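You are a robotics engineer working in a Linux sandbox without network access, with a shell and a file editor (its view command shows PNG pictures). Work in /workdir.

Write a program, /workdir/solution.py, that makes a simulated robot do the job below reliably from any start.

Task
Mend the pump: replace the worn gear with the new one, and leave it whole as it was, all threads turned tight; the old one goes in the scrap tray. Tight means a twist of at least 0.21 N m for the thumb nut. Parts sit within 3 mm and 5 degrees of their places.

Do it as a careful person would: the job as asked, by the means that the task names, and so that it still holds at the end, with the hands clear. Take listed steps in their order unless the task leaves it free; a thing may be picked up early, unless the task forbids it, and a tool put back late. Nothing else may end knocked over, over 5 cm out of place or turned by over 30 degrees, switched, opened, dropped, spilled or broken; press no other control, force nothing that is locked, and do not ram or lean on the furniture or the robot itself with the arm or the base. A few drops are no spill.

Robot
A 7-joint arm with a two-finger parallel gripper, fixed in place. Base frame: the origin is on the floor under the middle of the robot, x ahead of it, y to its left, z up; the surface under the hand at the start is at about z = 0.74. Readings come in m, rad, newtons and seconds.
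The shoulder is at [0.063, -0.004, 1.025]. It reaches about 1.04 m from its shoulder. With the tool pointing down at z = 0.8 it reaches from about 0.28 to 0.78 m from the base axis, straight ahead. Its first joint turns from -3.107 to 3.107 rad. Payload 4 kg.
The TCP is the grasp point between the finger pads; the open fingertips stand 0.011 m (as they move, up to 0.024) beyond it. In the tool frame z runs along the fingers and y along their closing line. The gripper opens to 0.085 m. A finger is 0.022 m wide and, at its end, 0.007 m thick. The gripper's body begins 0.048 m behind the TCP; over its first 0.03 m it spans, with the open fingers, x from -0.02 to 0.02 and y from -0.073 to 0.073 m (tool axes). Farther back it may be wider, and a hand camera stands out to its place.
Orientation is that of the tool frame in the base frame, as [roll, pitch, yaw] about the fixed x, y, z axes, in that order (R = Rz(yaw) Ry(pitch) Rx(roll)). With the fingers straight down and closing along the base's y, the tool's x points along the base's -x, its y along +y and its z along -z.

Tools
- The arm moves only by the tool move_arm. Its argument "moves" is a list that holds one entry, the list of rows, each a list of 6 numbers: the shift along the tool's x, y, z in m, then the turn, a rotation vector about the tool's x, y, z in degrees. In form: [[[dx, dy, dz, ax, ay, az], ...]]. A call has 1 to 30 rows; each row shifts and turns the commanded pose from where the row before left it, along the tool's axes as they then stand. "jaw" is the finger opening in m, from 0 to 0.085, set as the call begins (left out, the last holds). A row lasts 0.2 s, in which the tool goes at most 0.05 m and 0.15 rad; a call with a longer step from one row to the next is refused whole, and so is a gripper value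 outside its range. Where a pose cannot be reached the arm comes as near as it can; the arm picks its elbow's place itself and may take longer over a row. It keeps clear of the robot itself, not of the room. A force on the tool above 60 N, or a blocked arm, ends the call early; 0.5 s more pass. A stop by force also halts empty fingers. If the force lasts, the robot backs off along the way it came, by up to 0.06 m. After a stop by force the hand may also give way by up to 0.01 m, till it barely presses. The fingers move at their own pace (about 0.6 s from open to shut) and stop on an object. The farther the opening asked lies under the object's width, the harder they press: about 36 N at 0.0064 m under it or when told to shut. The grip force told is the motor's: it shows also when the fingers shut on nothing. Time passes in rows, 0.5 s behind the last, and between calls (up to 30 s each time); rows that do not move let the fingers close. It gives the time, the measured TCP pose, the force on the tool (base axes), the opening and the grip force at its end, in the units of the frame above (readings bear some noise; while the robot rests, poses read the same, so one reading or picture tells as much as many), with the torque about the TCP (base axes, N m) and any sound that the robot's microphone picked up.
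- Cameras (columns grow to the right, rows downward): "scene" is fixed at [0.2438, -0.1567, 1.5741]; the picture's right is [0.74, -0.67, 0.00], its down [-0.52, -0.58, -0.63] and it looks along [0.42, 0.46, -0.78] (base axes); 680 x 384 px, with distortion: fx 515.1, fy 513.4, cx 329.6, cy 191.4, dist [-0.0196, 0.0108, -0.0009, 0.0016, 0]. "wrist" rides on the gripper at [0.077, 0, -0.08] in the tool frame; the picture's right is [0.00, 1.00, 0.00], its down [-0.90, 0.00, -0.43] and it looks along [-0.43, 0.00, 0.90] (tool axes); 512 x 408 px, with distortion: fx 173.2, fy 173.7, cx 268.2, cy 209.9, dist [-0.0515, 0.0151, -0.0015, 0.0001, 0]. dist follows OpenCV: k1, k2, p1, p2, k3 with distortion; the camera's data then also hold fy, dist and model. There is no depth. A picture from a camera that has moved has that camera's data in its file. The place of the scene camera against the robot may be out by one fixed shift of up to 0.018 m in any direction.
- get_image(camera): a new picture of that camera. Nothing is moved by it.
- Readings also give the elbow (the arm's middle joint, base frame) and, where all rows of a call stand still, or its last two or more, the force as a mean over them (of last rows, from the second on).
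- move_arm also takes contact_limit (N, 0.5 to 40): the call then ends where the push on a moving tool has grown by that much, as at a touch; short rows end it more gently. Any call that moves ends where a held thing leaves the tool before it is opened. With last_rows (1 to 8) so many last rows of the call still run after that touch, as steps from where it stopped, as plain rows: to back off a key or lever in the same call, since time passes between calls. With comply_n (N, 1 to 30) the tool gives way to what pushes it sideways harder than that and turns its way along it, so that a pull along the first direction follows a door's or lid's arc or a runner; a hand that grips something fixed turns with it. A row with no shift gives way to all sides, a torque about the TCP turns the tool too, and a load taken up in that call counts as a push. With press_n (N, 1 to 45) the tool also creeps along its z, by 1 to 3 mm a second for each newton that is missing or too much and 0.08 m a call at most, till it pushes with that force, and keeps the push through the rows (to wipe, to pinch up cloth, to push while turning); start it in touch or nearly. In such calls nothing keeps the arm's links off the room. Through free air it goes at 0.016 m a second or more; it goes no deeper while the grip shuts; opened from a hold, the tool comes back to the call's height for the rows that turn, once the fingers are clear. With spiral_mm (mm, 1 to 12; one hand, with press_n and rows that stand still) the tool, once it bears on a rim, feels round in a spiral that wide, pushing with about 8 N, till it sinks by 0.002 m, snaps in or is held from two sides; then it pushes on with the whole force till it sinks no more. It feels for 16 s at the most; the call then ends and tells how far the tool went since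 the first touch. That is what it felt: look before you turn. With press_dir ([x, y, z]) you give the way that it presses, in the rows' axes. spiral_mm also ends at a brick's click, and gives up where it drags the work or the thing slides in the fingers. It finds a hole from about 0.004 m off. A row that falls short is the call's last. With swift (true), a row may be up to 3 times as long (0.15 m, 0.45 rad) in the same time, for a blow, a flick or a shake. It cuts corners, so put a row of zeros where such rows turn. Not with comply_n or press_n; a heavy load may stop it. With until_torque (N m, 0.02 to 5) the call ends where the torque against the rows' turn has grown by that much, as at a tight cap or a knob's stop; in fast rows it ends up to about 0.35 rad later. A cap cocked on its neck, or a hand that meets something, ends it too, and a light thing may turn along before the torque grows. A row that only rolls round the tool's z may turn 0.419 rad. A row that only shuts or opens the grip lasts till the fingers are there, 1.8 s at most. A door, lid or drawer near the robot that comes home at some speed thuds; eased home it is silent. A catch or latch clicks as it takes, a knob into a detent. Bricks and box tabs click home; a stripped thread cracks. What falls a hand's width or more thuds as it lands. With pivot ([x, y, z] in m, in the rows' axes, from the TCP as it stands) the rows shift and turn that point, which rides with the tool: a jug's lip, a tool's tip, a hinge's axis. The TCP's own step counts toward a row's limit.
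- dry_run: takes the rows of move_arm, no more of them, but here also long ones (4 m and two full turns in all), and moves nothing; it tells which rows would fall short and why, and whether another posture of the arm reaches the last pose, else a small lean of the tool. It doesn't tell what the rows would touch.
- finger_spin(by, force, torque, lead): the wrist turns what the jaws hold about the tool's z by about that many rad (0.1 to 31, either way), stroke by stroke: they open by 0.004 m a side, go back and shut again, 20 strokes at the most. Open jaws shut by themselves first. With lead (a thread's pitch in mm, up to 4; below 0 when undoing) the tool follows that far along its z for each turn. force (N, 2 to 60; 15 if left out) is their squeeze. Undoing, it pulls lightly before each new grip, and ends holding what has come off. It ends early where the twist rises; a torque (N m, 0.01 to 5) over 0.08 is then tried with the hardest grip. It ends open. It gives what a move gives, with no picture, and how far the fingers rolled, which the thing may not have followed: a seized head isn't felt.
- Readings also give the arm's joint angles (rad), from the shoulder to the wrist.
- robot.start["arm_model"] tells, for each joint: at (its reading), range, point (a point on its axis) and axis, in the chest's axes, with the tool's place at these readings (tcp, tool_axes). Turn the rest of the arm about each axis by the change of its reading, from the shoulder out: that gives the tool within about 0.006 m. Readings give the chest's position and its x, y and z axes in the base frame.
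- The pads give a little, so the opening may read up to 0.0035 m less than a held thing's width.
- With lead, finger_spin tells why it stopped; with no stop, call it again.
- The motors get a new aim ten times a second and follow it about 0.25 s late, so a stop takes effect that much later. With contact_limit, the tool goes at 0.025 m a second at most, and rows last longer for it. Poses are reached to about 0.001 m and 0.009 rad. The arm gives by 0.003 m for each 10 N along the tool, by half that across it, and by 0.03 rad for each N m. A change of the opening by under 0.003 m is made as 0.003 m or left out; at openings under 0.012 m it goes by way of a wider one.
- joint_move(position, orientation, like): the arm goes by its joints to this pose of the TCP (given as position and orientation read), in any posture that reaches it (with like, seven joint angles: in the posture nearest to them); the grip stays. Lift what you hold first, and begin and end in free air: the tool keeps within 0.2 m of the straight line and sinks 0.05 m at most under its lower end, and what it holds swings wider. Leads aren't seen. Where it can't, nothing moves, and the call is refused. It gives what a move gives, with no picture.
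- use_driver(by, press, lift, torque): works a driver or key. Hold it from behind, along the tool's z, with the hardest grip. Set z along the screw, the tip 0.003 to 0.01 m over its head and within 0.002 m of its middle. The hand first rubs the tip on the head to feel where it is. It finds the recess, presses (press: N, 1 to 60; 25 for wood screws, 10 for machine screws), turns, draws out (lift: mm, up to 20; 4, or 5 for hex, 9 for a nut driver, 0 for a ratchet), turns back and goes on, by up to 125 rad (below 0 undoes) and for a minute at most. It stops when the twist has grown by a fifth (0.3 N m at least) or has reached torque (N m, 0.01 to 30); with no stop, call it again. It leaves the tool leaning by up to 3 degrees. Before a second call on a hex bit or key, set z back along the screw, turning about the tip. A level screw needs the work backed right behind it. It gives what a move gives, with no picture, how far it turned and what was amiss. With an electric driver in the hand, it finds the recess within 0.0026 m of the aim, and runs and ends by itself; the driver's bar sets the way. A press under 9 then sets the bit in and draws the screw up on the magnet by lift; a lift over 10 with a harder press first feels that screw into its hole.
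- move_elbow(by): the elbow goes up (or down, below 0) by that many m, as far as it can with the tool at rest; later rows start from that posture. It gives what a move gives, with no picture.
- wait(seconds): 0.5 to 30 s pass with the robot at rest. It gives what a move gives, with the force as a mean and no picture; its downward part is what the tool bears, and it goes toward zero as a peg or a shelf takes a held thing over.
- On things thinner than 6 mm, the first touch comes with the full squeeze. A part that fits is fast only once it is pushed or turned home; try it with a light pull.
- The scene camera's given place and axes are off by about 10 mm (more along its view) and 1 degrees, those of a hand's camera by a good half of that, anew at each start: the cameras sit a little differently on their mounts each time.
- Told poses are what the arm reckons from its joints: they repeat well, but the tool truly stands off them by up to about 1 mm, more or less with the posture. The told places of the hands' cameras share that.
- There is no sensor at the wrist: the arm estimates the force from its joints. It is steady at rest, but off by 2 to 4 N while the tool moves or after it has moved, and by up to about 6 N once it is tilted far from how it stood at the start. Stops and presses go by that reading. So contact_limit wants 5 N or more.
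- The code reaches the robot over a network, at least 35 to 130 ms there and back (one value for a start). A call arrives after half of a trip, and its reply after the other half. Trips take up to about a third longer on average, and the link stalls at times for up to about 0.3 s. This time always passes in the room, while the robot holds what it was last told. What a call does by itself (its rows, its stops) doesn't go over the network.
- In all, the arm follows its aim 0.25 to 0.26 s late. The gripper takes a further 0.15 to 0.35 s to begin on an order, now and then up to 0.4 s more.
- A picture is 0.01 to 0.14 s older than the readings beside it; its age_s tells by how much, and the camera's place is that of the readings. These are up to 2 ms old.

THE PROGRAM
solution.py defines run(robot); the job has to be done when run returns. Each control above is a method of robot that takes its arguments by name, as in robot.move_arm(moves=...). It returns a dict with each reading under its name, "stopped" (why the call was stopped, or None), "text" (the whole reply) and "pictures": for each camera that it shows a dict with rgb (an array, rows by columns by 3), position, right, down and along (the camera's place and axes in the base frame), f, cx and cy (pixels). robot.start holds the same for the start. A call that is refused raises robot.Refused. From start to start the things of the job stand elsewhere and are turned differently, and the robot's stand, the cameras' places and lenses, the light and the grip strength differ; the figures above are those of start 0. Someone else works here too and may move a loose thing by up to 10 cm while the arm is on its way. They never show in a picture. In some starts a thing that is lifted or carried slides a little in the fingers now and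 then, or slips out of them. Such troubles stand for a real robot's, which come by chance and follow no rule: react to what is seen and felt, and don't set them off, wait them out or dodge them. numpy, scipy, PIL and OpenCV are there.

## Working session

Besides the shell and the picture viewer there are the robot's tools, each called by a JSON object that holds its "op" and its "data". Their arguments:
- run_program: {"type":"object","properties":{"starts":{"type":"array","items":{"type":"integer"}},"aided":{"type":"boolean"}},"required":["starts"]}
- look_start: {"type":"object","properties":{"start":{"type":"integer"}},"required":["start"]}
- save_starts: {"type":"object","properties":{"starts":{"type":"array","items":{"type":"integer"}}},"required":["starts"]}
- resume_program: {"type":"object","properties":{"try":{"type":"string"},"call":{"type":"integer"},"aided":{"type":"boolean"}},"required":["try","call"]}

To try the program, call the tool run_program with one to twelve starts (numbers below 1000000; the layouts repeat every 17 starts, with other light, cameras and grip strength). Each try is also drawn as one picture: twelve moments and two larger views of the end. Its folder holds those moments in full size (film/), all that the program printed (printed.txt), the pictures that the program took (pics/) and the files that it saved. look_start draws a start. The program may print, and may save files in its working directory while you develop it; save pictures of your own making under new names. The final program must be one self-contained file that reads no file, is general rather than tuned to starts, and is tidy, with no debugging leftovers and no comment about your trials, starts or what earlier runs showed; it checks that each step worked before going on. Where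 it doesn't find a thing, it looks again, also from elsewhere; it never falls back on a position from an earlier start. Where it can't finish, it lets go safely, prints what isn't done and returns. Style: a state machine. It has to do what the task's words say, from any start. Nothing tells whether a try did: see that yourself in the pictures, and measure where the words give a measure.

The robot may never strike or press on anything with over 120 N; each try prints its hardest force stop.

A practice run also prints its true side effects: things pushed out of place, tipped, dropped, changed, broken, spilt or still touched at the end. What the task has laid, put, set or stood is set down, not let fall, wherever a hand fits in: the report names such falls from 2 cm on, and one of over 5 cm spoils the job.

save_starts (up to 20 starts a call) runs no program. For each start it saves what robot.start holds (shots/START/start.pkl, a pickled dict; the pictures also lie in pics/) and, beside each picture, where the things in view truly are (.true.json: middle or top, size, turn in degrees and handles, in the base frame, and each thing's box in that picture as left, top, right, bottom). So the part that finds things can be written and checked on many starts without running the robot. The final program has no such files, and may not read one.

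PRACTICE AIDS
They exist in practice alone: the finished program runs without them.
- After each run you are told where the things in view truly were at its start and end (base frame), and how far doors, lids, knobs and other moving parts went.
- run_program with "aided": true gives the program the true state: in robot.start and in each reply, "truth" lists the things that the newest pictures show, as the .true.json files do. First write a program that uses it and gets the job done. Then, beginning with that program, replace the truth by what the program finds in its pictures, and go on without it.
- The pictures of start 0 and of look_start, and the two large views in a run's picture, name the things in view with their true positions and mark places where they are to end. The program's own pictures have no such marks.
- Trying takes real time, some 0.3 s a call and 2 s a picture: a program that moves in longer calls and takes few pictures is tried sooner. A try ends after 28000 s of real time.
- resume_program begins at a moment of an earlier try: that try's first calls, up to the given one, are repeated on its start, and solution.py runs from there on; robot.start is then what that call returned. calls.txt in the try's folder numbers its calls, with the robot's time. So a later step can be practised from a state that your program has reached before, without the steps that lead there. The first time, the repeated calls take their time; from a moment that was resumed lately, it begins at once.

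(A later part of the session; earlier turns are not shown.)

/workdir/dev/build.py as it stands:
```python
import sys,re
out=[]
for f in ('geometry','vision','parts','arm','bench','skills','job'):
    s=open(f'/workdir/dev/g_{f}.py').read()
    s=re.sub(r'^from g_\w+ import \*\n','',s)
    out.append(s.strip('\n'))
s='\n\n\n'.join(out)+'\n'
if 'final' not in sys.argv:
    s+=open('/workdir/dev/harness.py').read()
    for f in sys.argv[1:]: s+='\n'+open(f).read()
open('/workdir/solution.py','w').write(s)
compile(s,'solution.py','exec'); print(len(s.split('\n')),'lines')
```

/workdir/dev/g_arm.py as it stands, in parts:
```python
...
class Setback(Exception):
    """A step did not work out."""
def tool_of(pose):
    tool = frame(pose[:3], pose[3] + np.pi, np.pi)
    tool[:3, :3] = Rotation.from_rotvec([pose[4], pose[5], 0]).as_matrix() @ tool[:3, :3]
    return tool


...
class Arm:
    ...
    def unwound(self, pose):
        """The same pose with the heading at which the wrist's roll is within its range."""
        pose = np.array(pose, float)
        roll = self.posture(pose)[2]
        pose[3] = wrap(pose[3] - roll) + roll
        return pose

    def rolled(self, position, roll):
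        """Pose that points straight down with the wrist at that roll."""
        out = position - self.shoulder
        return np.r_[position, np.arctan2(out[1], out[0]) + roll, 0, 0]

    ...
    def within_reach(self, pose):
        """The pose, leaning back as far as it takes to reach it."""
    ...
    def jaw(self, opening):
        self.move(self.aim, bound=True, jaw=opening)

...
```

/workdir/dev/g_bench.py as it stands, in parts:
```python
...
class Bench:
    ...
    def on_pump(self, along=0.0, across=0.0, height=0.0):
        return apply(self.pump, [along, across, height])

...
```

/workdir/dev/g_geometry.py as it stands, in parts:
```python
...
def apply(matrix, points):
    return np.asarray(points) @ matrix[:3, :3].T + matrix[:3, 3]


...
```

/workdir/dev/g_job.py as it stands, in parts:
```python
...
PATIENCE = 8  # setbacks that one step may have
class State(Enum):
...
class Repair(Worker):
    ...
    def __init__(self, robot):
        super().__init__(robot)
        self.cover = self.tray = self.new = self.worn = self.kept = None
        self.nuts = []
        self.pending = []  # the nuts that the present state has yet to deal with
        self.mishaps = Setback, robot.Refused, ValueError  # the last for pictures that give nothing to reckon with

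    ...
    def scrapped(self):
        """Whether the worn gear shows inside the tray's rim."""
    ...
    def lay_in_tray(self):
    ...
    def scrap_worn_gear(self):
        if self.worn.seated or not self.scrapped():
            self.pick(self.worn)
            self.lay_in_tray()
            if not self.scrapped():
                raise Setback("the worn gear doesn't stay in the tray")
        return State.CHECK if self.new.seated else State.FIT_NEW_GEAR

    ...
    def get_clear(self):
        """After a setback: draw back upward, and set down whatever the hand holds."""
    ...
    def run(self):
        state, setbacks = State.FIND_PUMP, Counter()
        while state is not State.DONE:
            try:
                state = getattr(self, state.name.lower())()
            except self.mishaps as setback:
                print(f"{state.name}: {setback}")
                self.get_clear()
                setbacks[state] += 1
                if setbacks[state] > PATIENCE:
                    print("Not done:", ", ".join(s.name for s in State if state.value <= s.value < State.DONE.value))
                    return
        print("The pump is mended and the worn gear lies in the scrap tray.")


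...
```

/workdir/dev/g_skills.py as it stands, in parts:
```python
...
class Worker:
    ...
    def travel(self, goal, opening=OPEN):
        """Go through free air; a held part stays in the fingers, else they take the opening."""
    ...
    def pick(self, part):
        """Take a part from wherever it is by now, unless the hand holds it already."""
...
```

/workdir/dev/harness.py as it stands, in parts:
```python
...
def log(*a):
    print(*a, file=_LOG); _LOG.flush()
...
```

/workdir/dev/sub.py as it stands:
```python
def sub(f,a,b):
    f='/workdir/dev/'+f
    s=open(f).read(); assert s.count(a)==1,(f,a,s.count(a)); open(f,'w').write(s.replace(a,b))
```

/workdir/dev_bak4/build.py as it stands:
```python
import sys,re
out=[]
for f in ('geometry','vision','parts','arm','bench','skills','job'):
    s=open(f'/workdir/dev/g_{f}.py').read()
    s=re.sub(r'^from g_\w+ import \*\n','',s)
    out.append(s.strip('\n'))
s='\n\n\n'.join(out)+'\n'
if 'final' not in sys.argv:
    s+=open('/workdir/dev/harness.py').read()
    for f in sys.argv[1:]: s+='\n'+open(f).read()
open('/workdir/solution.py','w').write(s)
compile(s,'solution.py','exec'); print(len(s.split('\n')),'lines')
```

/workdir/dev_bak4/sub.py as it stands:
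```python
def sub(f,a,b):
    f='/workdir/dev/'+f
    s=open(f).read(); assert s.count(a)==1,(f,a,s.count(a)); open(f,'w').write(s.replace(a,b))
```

View /workdir/runs/044_start93007/film.png

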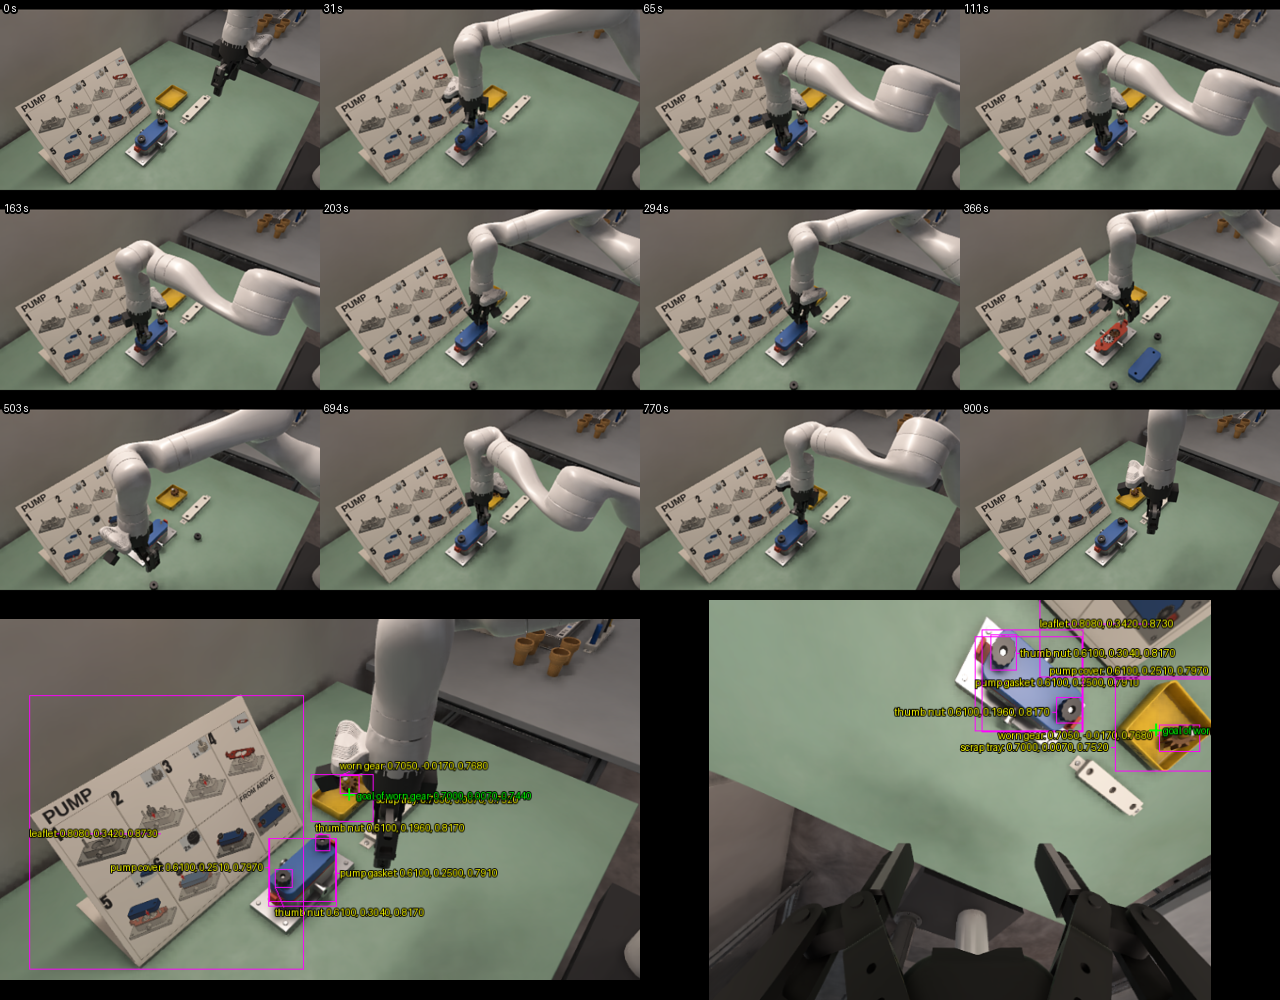

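```bash
cd /workdir; cat runs/044_start93007/printed.txt; sed -n 125,235p runs/044_start93007/calls.txt | tr '\n' ';' | cut -c1-4000; ls runs/044_start93007/pics | tr '\n' ' ' | cut -c1-3000
```

```text
REMOVE_COVER: the cover slipped out of the fingers
SCRAP_WORN_GEAR: the worn gear slipped out of the fingers
SCRAP_WORN_GEAR: the worn gear slipped out of the fingers
The pump is mended and the worn gear lies in the scrap tray.
125 272.3 s move_arm;126 273.7 s move_arm;127 278.5 s move_arm;128 279.3 s move_arm;129 281.5 s move_arm;130 282.3 s move_arm;131 287.1 s move_arm;132 288.8 s move_arm;133 293.6 s move_arm;134 294.4 s move_arm;135 296.4 s move_arm;136 297.2 s move_arm;137 302.1 s move_arm;138 302.9 s move_arm;139 303.7 s move_arm;140 305.1 s move_arm;141 310.6 s move_arm;142 312.2 s move_arm;143 313.8 s move_arm;144 316.7 s move_arm;145 318.8 s move_arm;146 320.0 s move_arm;147 321.8 s move_arm;148 324.4 s move_arm;149 325.3 s move_arm;150 326.1 s move_arm;151 328.6 s move_arm;152 330.6 s move_arm;153 333.2 s move_arm;154 335.8 s move_arm;155 337.0 s move_arm;156 341.2 s move_arm;157 343.8 s move_arm;158 343.9 s get_image;159 346.1 s move_arm;160 346.1 s get_image;161 348.3 s move_arm;162 348.4 s get_image;163 350.4 s move_arm;164 350.5 s get_image;165 353.1 s move_arm;166 355.1 s move_arm;167 357.1 s move_arm;168 359.3 s move_arm;169 361.5 s move_arm;170 362.7 s move_arm;171 363.7 s move_arm;172 365.8 s move_arm;173 365.9 s get_image;174 369.0 s move_arm;175 372.0 s move_arm;176 373.2 s move_arm;177 375.1 s move_arm;178 376.4 s move_arm;179 378.4 s move_arm;180 381.9 s move_arm;181 382.0 s get_image;182 384.0 s move_arm;183 384.1 s get_image;184 386.1 s move_arm;185 386.2 s get_image;186 388.9 s move_arm;187 389.0 s get_image;188 391.1 s move_arm;189 391.2 s get_image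;190 393.4 s move_arm;191 393.5 s get_image;192 401.0 s move_arm;193 404.0 s move_arm;194 405.0 s move_arm;195 407.2 s move_arm;196 410.3 s move_arm;197 411.5 s move_arm;198 415.3 s move_arm;199 417.8 s move_arm;200 419.0 s move_arm;201 419.9 s move_arm;202 422.6 s move_arm;203 422.7 s get_image;204 424.7 s move_arm;205 424.8 s get_image;206 426.9 s move_arm;207 427.0 s get_image;208 429.6 s move_arm;209 429.7 s get_image;210 431.8 s move_arm;211 431.9 s get_image;212 433.9 s move_arm;213 434.0 s get_image;214 436.0 s move_arm;215 436.1 s get_image;216 440.0 s move_arm;217 440.1 s get_image;218 444.2 s move_arm;219 445.5 s move_arm;220 447.5 s move_arm;221 450.2 s move_arm;222 451.8 s move_arm;223 452.6 s move_arm;224 452.7 s get_image;225 457.3 s move_arm;226 458.9 s move_arm;227 459.9 s move_arm;228 462.1 s move_arm;229 464.3 s move_arm;230 465.1 s move_arm;231 467.5 s move_arm;232 467.6 s get_image;233 469.6 s move_arm;234 469.7 s get_image;235 471.9 s move_arm;
000_scene.json 000_scene.png 000_wrist.json 000_wrist.png 001_scene.json 001_scene.png 003_wrist.json 003_wrist.png 006_wrist.json 006_wrist.png 008_wrist.json 008_wrist.png 011_wrist.json 011_wrist.png 013_wrist.json 013_wrist.png 015_wrist.json 015_wrist.png 018_wrist.json 018_wrist.png 020_wrist.json 020_wrist.png 023_wrist.json 023_wrist.png 025_wrist.json 025_wrist.png 191_wrist.json 191_wrist.png 194_wrist.json 194_wrist.png 196_wrist.json 196_wrist.png 198_wrist.json 198_wrist.png 208_wrist.json 208_wrist.png 216_wrist.json 216_wrist.png 218_wrist.json 218_wrist.png 221_wrist.json 221_wrist.png 223_wrist.json 223_wrist.png 225_wrist.json 225_wrist.png 227_wrist.json 227_wrist.png 240_wrist.json 240_wrist.png 242_wrist.json 242_wrist.png 244_wrist.json 244_wrist.png 247_wrist.json 247_wrist.png 249_wrist.json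 249_wrist.png 251_wrist.json 251_wrist.png 253_wrist.json 253_wrist.png 255_wrist.json 255_wrist.png 263_wrist.json 263_wrist.png 271_wrist.json 271_wrist.png 273_wrist.json 273_wrist.png 275_wrist.json 275_wrist.png 277_wrist.json 277_wrist.png 291_wrist.json 291_wrist.png 293_wrist.json 293_wrist.png 296_wrist.json 296_wrist.png 300_wrist.json 300_wrist.png 359_wrist.json 359_wrist.png 361_wrist.json 361_wrist.png 363_wrist.json 363_wrist.png 366_wrist.json 366_wrist.png 453_wrist.json 453_wrist.png 455_wrist.json 455_wrist.png 457_wrist.json 457_wrist.png 
```

```bash
cd /workdir/dev; cat > p2.py <<'E'
from sub import sub
sub('g_job.py', '''        if self.worn.seated or not self.scrapped():
            self.pick(self.worn)
            self.lay_in_tray()
            if not self.scrapped():
                raise Setback("the worn gear doesn't stay in the tray")
''', '''        """A gear that has only fallen into the tray is taken up again and set down, as long as there are tries left."""
        worn, tries_left = self.worn, self.setbacks[State.SCRAP_WORN_GEAR] < PATIENCE
        if worn.seated or not self.scrapped() or worn.askew and tries_left:
            self.pick(worn)
            self.lay_in_tray()
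            if not self.scrapped():
                raise Setback("the worn gear doesn't stay in the tray")
        if worn.askew:
            print("The worn gear stays in the tray as it fell.")
''')
sub('g_job.py', '''        self.mishaps = Setback,''', '''        self.setbacks = Counter()  # of each state
        self.mishaps = Setback,''')
sub('g_job.py', '''        state, setbacks = State.FIND_PUMP, Counter()
''', '''        state = State.FIND_PUMP
''')
sub('g_job.py', '''                setbacks[state] += 1
                if setbacks[state] > PATIENCE:''', '''                self.setbacks[state] += 1
                if self.setbacks[state] > PATIENCE:''')
E
python3 p2.py; awk 'length>120' g_*.py
cat > m_tray.py <<'E'
import random
def drive(job, step):
    job.setbacks.clear()
    for k in range(PATIENCE + 1):
        try:
            step(); log('## OK after', k); return
        except job.mishaps as e:
            print(e); job.get_clear(); job.setbacks[State.SCRAP_WORN_GEAR] += 1
    log('## FAILED'); raise RuntimeError('gave up')
def MODE(job):
    rng = random.Random(int(job.robot.start['pictures']['scene']['rgb'].astype(int).sum()))
    for step in (job.find_pump, job.survey, job.remove_nuts, job.remove_nuts, job.remove_cover, job.find_worn_gear): drive(job, step)
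    bench, arm = job.bench, job.arm
    def drop():
        job.pick(job.worn)
        p = apply(job.tray.place, [rng.uniform(-0.04, 0.04), rng.uniform(-0.02, 0.02), rng.uniform(0.1, 0.125)])
        pose = arm.unwound(arm.within_reach(np.r_[p, arm.aim[3], rng.uniform(-0.15, 0.15), rng.uniform(-0.15, 0.15)]))
        job.travel(pose)
        part, arm.load = arm.load, None
        part.place, part.askew = tool_of(arm.aim) @ part.hold, True
        arm.jaw(0.06)
        log('## DROPPED')
    for k in range(4):
        drive(job, drop); drive(job, job.scrap_worn_gear); print('round', k, 'done')
    job.travel(arm.rolled(bench.on_pump(0, -0.15, 0.25), 0))
E
python3 build.py m_tray.py
```

```text
1519 lines
```

{"op": "run_program", "data": {"starts": [0,10,14,12,7,16,13,2], "aided": true}}

```text
start 0: the program ran to its end; ended at 1344 s after 653 calls; force stops 0; side effects: scrap tray was pushed out of place; picture: runs/045_start0/film.png
truly, at the start (base frame, m): new gear middle [0.671, 0.121, 0.765], turned 166.0 degrees; pump gasket middle [0.61, 0.25, 0.791], turned -90.0 degrees; pump cover middle [0.61, 0.25, 0.797], turned -90.0 degrees; thumb nut middle [0.61, 0.304, 0.817], turned -90.0 degrees; thumb nut middle [0.61, 0.196, 0.817], turned -90.0 degrees; scrap tray top [0.7, 0.01, 0.744], turned -90.0 degrees; leaflet middle [0.808, 0.342, 0.873], turned -90.0 degrees
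truly, at the end (base frame, m): steel gear middle [0.61, 0.267, 0.779], turned -90.0 degrees; new gear middle [0.671, 0.121, 0.765], turned 166.0 degrees; pump gasket middle [0.61, 0.25, 0.791], turned -90.0 degrees; pump cover middle [0.458, 0.25, 0.751], turned -90.0 degrees; thumb nut middle [0.489, 0.382, 0.749], turned 35.0 degrees; thumb nut middle [0.49, 0.122, 0.749], turned 29.0 degrees; worn gear middle [0.379, 0.412, 0.763], turned 105.0 degrees; scrap tray top [0.408, 0.445, 0.744], turned -165.0 degrees; scrap tray middle [0.408, 0.445, 0.752], turned -165.0 degrees; leaflet middle [0.784, 0.353, 0.873], turned -96.0 degrees
the cover slipped out of the fingers
round 0 done
the fingers didn't get hold of the worn gear
the fingers didn't get hold of the worn gear
round 1 done
the worn gear isn't where it was seen
the worn gear isn't where it was seen
the fingers didn't get hold of the worn gear
the fingers didn't get hold of the worn gear
the fingers didn't get hold of the worn gear
the fingers didn't get hold of the worn gear
round 2 done
the scrap tray isn't to be seen
round 3 done

start 10: the program ran to its end; ended at 657 s after 333 calls; force stops 0; side effects: none; picture: runs/045_start10/film.png
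truly, at the start (base frame, m): new gear middle [0.457, 0.24, 0.765], turned 146.0 degrees; pump gasket middle [0.61, 0.3, 0.791], turned -90.0 degrees; pump cover middle [0.61, 0.3, 0.797], turned -90.0 degrees; thumb nut middle [0.61, 0.354, 0.817], turned -90.0 degrees; thumb nut middle [0.61, 0.246, 0.817], turned -90.0 degrees; scrap tray top [0.486, 0.128, 0.744], turned -5.0 degrees; scrap tray middle [0.486, 0.128, 0.752], turned -5.0 degrees
truly, at the end (base frame, m): steel gear middle [0.61, 0.316, 0.779], turned -90.0 degrees; new gear middle [0.457, 0.24, 0.765], turned 146.0 degrees; pump gasket middle [0.61, 0.3, 0.791], turned -90.0 degrees; pump cover middle [0.39, 0.344, 0.751], turned -90.0 degrees; thumb nut middle [0.489, 0.432, 0.749], turned 45.0 degrees; thumb nut middle [0.497, 0.308, 0.749], turned 36.0 degrees; worn gear middle [0.488, 0.131, 0.769], turned -77.0 degrees; scrap tray top [0.487, 0.131, 0.744], turned -4.0 degrees; scrap tray middle [0.487, 0.131, 0.752], turned -4.0 degrees
round 0 done
round 1 done
round 2 done
round 3 done

start 14: the program ran to its end; ended at 760 s after 353 calls; force stops 0; side effects: none; picture: runs/045_start14/film.png
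truly, at the start (base frame, m): new gear middle [0.691, 0.08, 0.758], turned -59.0 degrees; pump gasket middle [0.66, 0.25, 0.791], turned -90.0 degrees; pump cover middle [0.66, 0.25, 0.797], turned -90.0 degrees; thumb nut middle [0.66, 0.304, 0.817], turned -90.0 degrees; thumb nut middle [0.66, 0.196, 0.817], turned -90.0 degrees; scrap tray top [0.751, 0.01, 0.744], turned -91.0 degrees
truly, at the end (base frame, m): steel gear middle [0.66, 0.266, 0.779], turned -90.0 degrees; new gear middle [0.691, 0.08, 0.758], turned -59.0 degrees; pump gasket middle [0.66, 0.25, 0.791], turned -90.0 degrees; pump cover middle [0.509, 0.25, 0.751], turned -90.0 degrees; thumb nut middle [0.536, 0.378, 0.749], turned 38.0 degrees; thumb nut middle [0.541, 0.122, 0.749], turned 34.0 degrees; worn gear middle [0.751, 0.001, 0.763], turned -17.0 degrees; scrap tray top [0.751, 0.003, 0.744], turned -95.0 degrees; leaflet middle [0.838, 0.31, 0.873], turned -89.0 degrees; scrap tray middle [0.751, 0.003, 0.752], turned -95.0 degrees
round 0 done
the fingers didn't get hold of the worn gear
round 1 done
round 2 done
round 3 done

start 12: the program ran to its end; ended at 663 s after 334 calls; force stops 0; side effects: none; picture: runs/045_start12/film.png
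truly, at the start (base frame, m): new gear middle [0.2, -0.469, 0.765], turned 53.0 degrees; pump gasket middle [0.35, -0.61, 0.791], turned 180.0 degrees; pump cover middle [0.35, -0.61, 0.797], turned 180.0 degrees; thumb nut middle [0.404, -0.61, 0.817], turned -180.0 degrees; thumb nut middle [0.296, -0.61, 0.817], turned -180.0 degrees; scrap tray top [0.182, -0.681, 0.744], turned 16.0 degrees
truly, at the end (base frame, m): steel gear middle [0.366, -0.61, 0.779], turned 180.0 degrees; new gear middle [0.2, -0.469, 0.765], turned 53.0 degrees; pump gasket middle [0.35, -0.61, 0.791], turned -180.0 degrees; pump cover middle [0.354, -0.414, 0.751], turned -180.0 degrees; thumb nut middle [0.457, -0.463, 0.749], turned -52.0 degrees; thumb nut middle [0.273, -0.5, 0.749], turned -44.0 degrees; worn gear middle [0.181, -0.681, 0.769], turned -160.0 degrees; scrap tray top [0.182, -0.681, 0.744], turned 17.0 degrees; scrap tray middle [0.182, -0.681, 0.752], turned 17.0 degrees; leaflet middle [0.508, -0.845, 0.873], turned 175.0 degrees
round 0 done
round 1 done
round 2 done
round 3 done

start 7: the program ran to its end; ended at 657 s after 332 calls; force stops 0; side effects: none; picture: runs/045_start7/film.png
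truly, at the start (base frame, m): new gear middle [0.733, 0.184, 0.765], turned 123.0 degrees; pump gasket middle [0.66, 0.3, 0.791], turned -90.0 degrees; pump cover middle [0.66, 0.3, 0.797], turned -90.0 degrees; thumb nut middle [0.66, 0.354, 0.817], turned -90.0 degrees; thumb nut middle [0.66, 0.246, 0.817], turned -90.0 degrees; scrap tray top [0.533, 0.237, 0.744], turned -151.0 degrees; scrap tray middle [0.533, 0.237, 0.752], turned -151.0 degrees
truly, at the end (base frame, m): steel gear middle [0.66, 0.317, 0.779], turned -90.0 degrees; new gear middle [0.733, 0.184, 0.765], turned 123.0 degrees; pump gasket middle [0.66, 0.3, 0.791], turned -90.0 degrees; pump cover middle [0.421, 0.341, 0.751], turned -90.0 degrees; thumb nut middle [0.516, 0.404, 0.749], turned 49.0 degrees; thumb nut middle [0.556, 0.128, 0.749], turned 26.0 degrees; worn gear middle [0.534, 0.236, 0.769], turned -106.0 degrees; scrap tray top [0.533, 0.237, 0.744], turned -151.0 degrees; scrap tray middle [0.533, 0.237, 0.752], turned -151.0 degrees; leaflet middle [0.849, 0.466, 0.873], turned -76.0 degrees
round 0 done
round 1 done
round 2 done
round 3 done

start 16: the program ran to its end; ended at 799 s after 385 calls; force stops 0; side effects: none; picture: runs/045_start16/film.png
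truly, at the start (base frame, m): new gear middle [0.69, 0.172, 0.765], turned 155.0 degrees; pump gasket middle [0.66, 0.3, 0.791], turned -90.0 degrees; pump cover middle [0.66, 0.3, 0.797], turned -90.0 degrees; thumb nut middle [0.66, 0.354, 0.817], turned -90.0 degrees; thumb nut middle [0.66, 0.246, 0.817], turned -90.0 degrees; scrap tray top [0.75, 0.06, 0.744], turned -90.0 degrees
truly, at the end (base frame, m): steel gear middle [0.66, 0.316, 0.779], turned -90.0 degrees; new gear middle [0.69, 0.172, 0.765], turned 155.0 degrees; pump gasket middle [0.66, 0.3, 0.791], turned -90.0 degrees; pump cover middle [0.508, 0.288, 0.751], turned -90.0 degrees; thumb nut middle [0.516, 0.404, 0.749], turned 47.0 degrees; thumb nut middle [0.541, 0.173, 0.749], turned 23.0 degrees; worn gear middle [0.756, 0.07, 0.769], turned -119.0 degrees; scrap tray top [0.757, 0.07, 0.744], turned -93.0 degrees; leaflet middle [0.859, 0.427, 0.873], turned -94.0 degrees; scrap tray middle [0.757, 0.07, 0.752], turned -93.0 degrees
round 0 done
the fingers didn't get hold of the worn gear
the fingers didn't get hold of the worn gear
round 1 done
round 2 done
round 3 done

start 13: the program ran to its end; ended at 728 s after 358 calls; force stops 0; side effects: none; picture: runs/045_start13/film.png
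truly, at the start (base frame, m): new gear middle [0.539, 0.098, 0.764], turned 141.0 degrees; pump gasket middle [0.61, 0.3, 0.791], turned -90.0 degrees; pump cover middle [0.61, 0.3, 0.797], turned -90.0 degrees; thumb nut middle [0.61, 0.354, 0.817], turned -90.0 degrees; thumb nut middle [0.61, 0.246, 0.817], turned -90.0 degrees; scrap tray top [0.654, 0.06, 0.744], turned 81.0 degrees; scrap tray middle [0.654, 0.06, 0.752], turned 81.0 degrees
truly, at the end (base frame, m): steel gear middle [0.61, 0.316, 0.779], turned -90.0 degrees; new gear middle [0.539, 0.098, 0.764], turned 141.0 degrees; pump gasket middle [0.61, 0.3, 0.791], turned -90.0 degrees; pump cover middle [0.458, 0.3, 0.751], turned -90.0 degrees; thumb nut middle [0.49, 0.431, 0.749], turned 47.0 degrees; thumb nut middle [0.49, 0.171, 0.749], turned 41.0 degrees; worn gear middle [0.674, 0.057, 0.769], turned -131.0 degrees; scrap tray top [0.664, 0.062, 0.744], turned 91.0 degrees; scrap tray middle [0.664, 0.062, 0.752], turned 91.0 degrees; leaflet middle [0.816, 0.394, 0.873], turned -83.0 degrees
round 0 done
the fingers didn't get hold of the worn gear
round 1 done
round 2 done
round 3 done

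start 2: the program ran to its end; ended at 742 s after 375 calls; force stops 0; side effects: none; picture: runs/045_start2/film.png
truly, at the start (base frame, m): new gear middle [0.689, 0.311, 0.765], turned 0.0 degrees; pump gasket middle [0.61, 0.25, 0.791], turned -90.0 degrees; pump cover middle [0.61, 0.25, 0.797], turned -90.0 degrees; thumb nut middle [0.61, 0.304, 0.817], turned -90.0 degrees; thumb nut middle [0.61, 0.196, 0.817], turned -90.0 degrees; scrap tray top [0.679, 0.043, 0.744], turned 180.0 degrees; scrap tray middle [0.679, 0.043, 0.752], turned 180.0 degrees
truly, at the end (base frame, m): steel gear middle [0.61, 0.266, 0.779], turned -90.0 degrees; new gear middle [0.689, 0.311, 0.765], turned 0.0 degrees; pump gasket middle [0.61, 0.25, 0.791], turned -90.0 degrees; pump cover middle [0.459, 0.25, 0.751], turned -90.0 degrees; thumb nut middle [0.491, 0.383, 0.749], turned 35.0 degrees; thumb nut middle [0.49, 0.121, 0.749], turned 29.0 degrees; worn gear middle [0.678, 0.045, 0.769], turned 47.0 degrees; scrap tray top [0.678, 0.042, 0.744], turned 179.0 degrees; scrap tray middle [0.678, 0.042, 0.752], turned 179.0 degrees; leaflet middle [0.856, 0.329, 0.873], turned -85.0 degrees
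round 0 done
round 1 done
the worn gear slipped out of the fingers
round 2 done
the worn gear slipped out of the fingers
round 3 done
```

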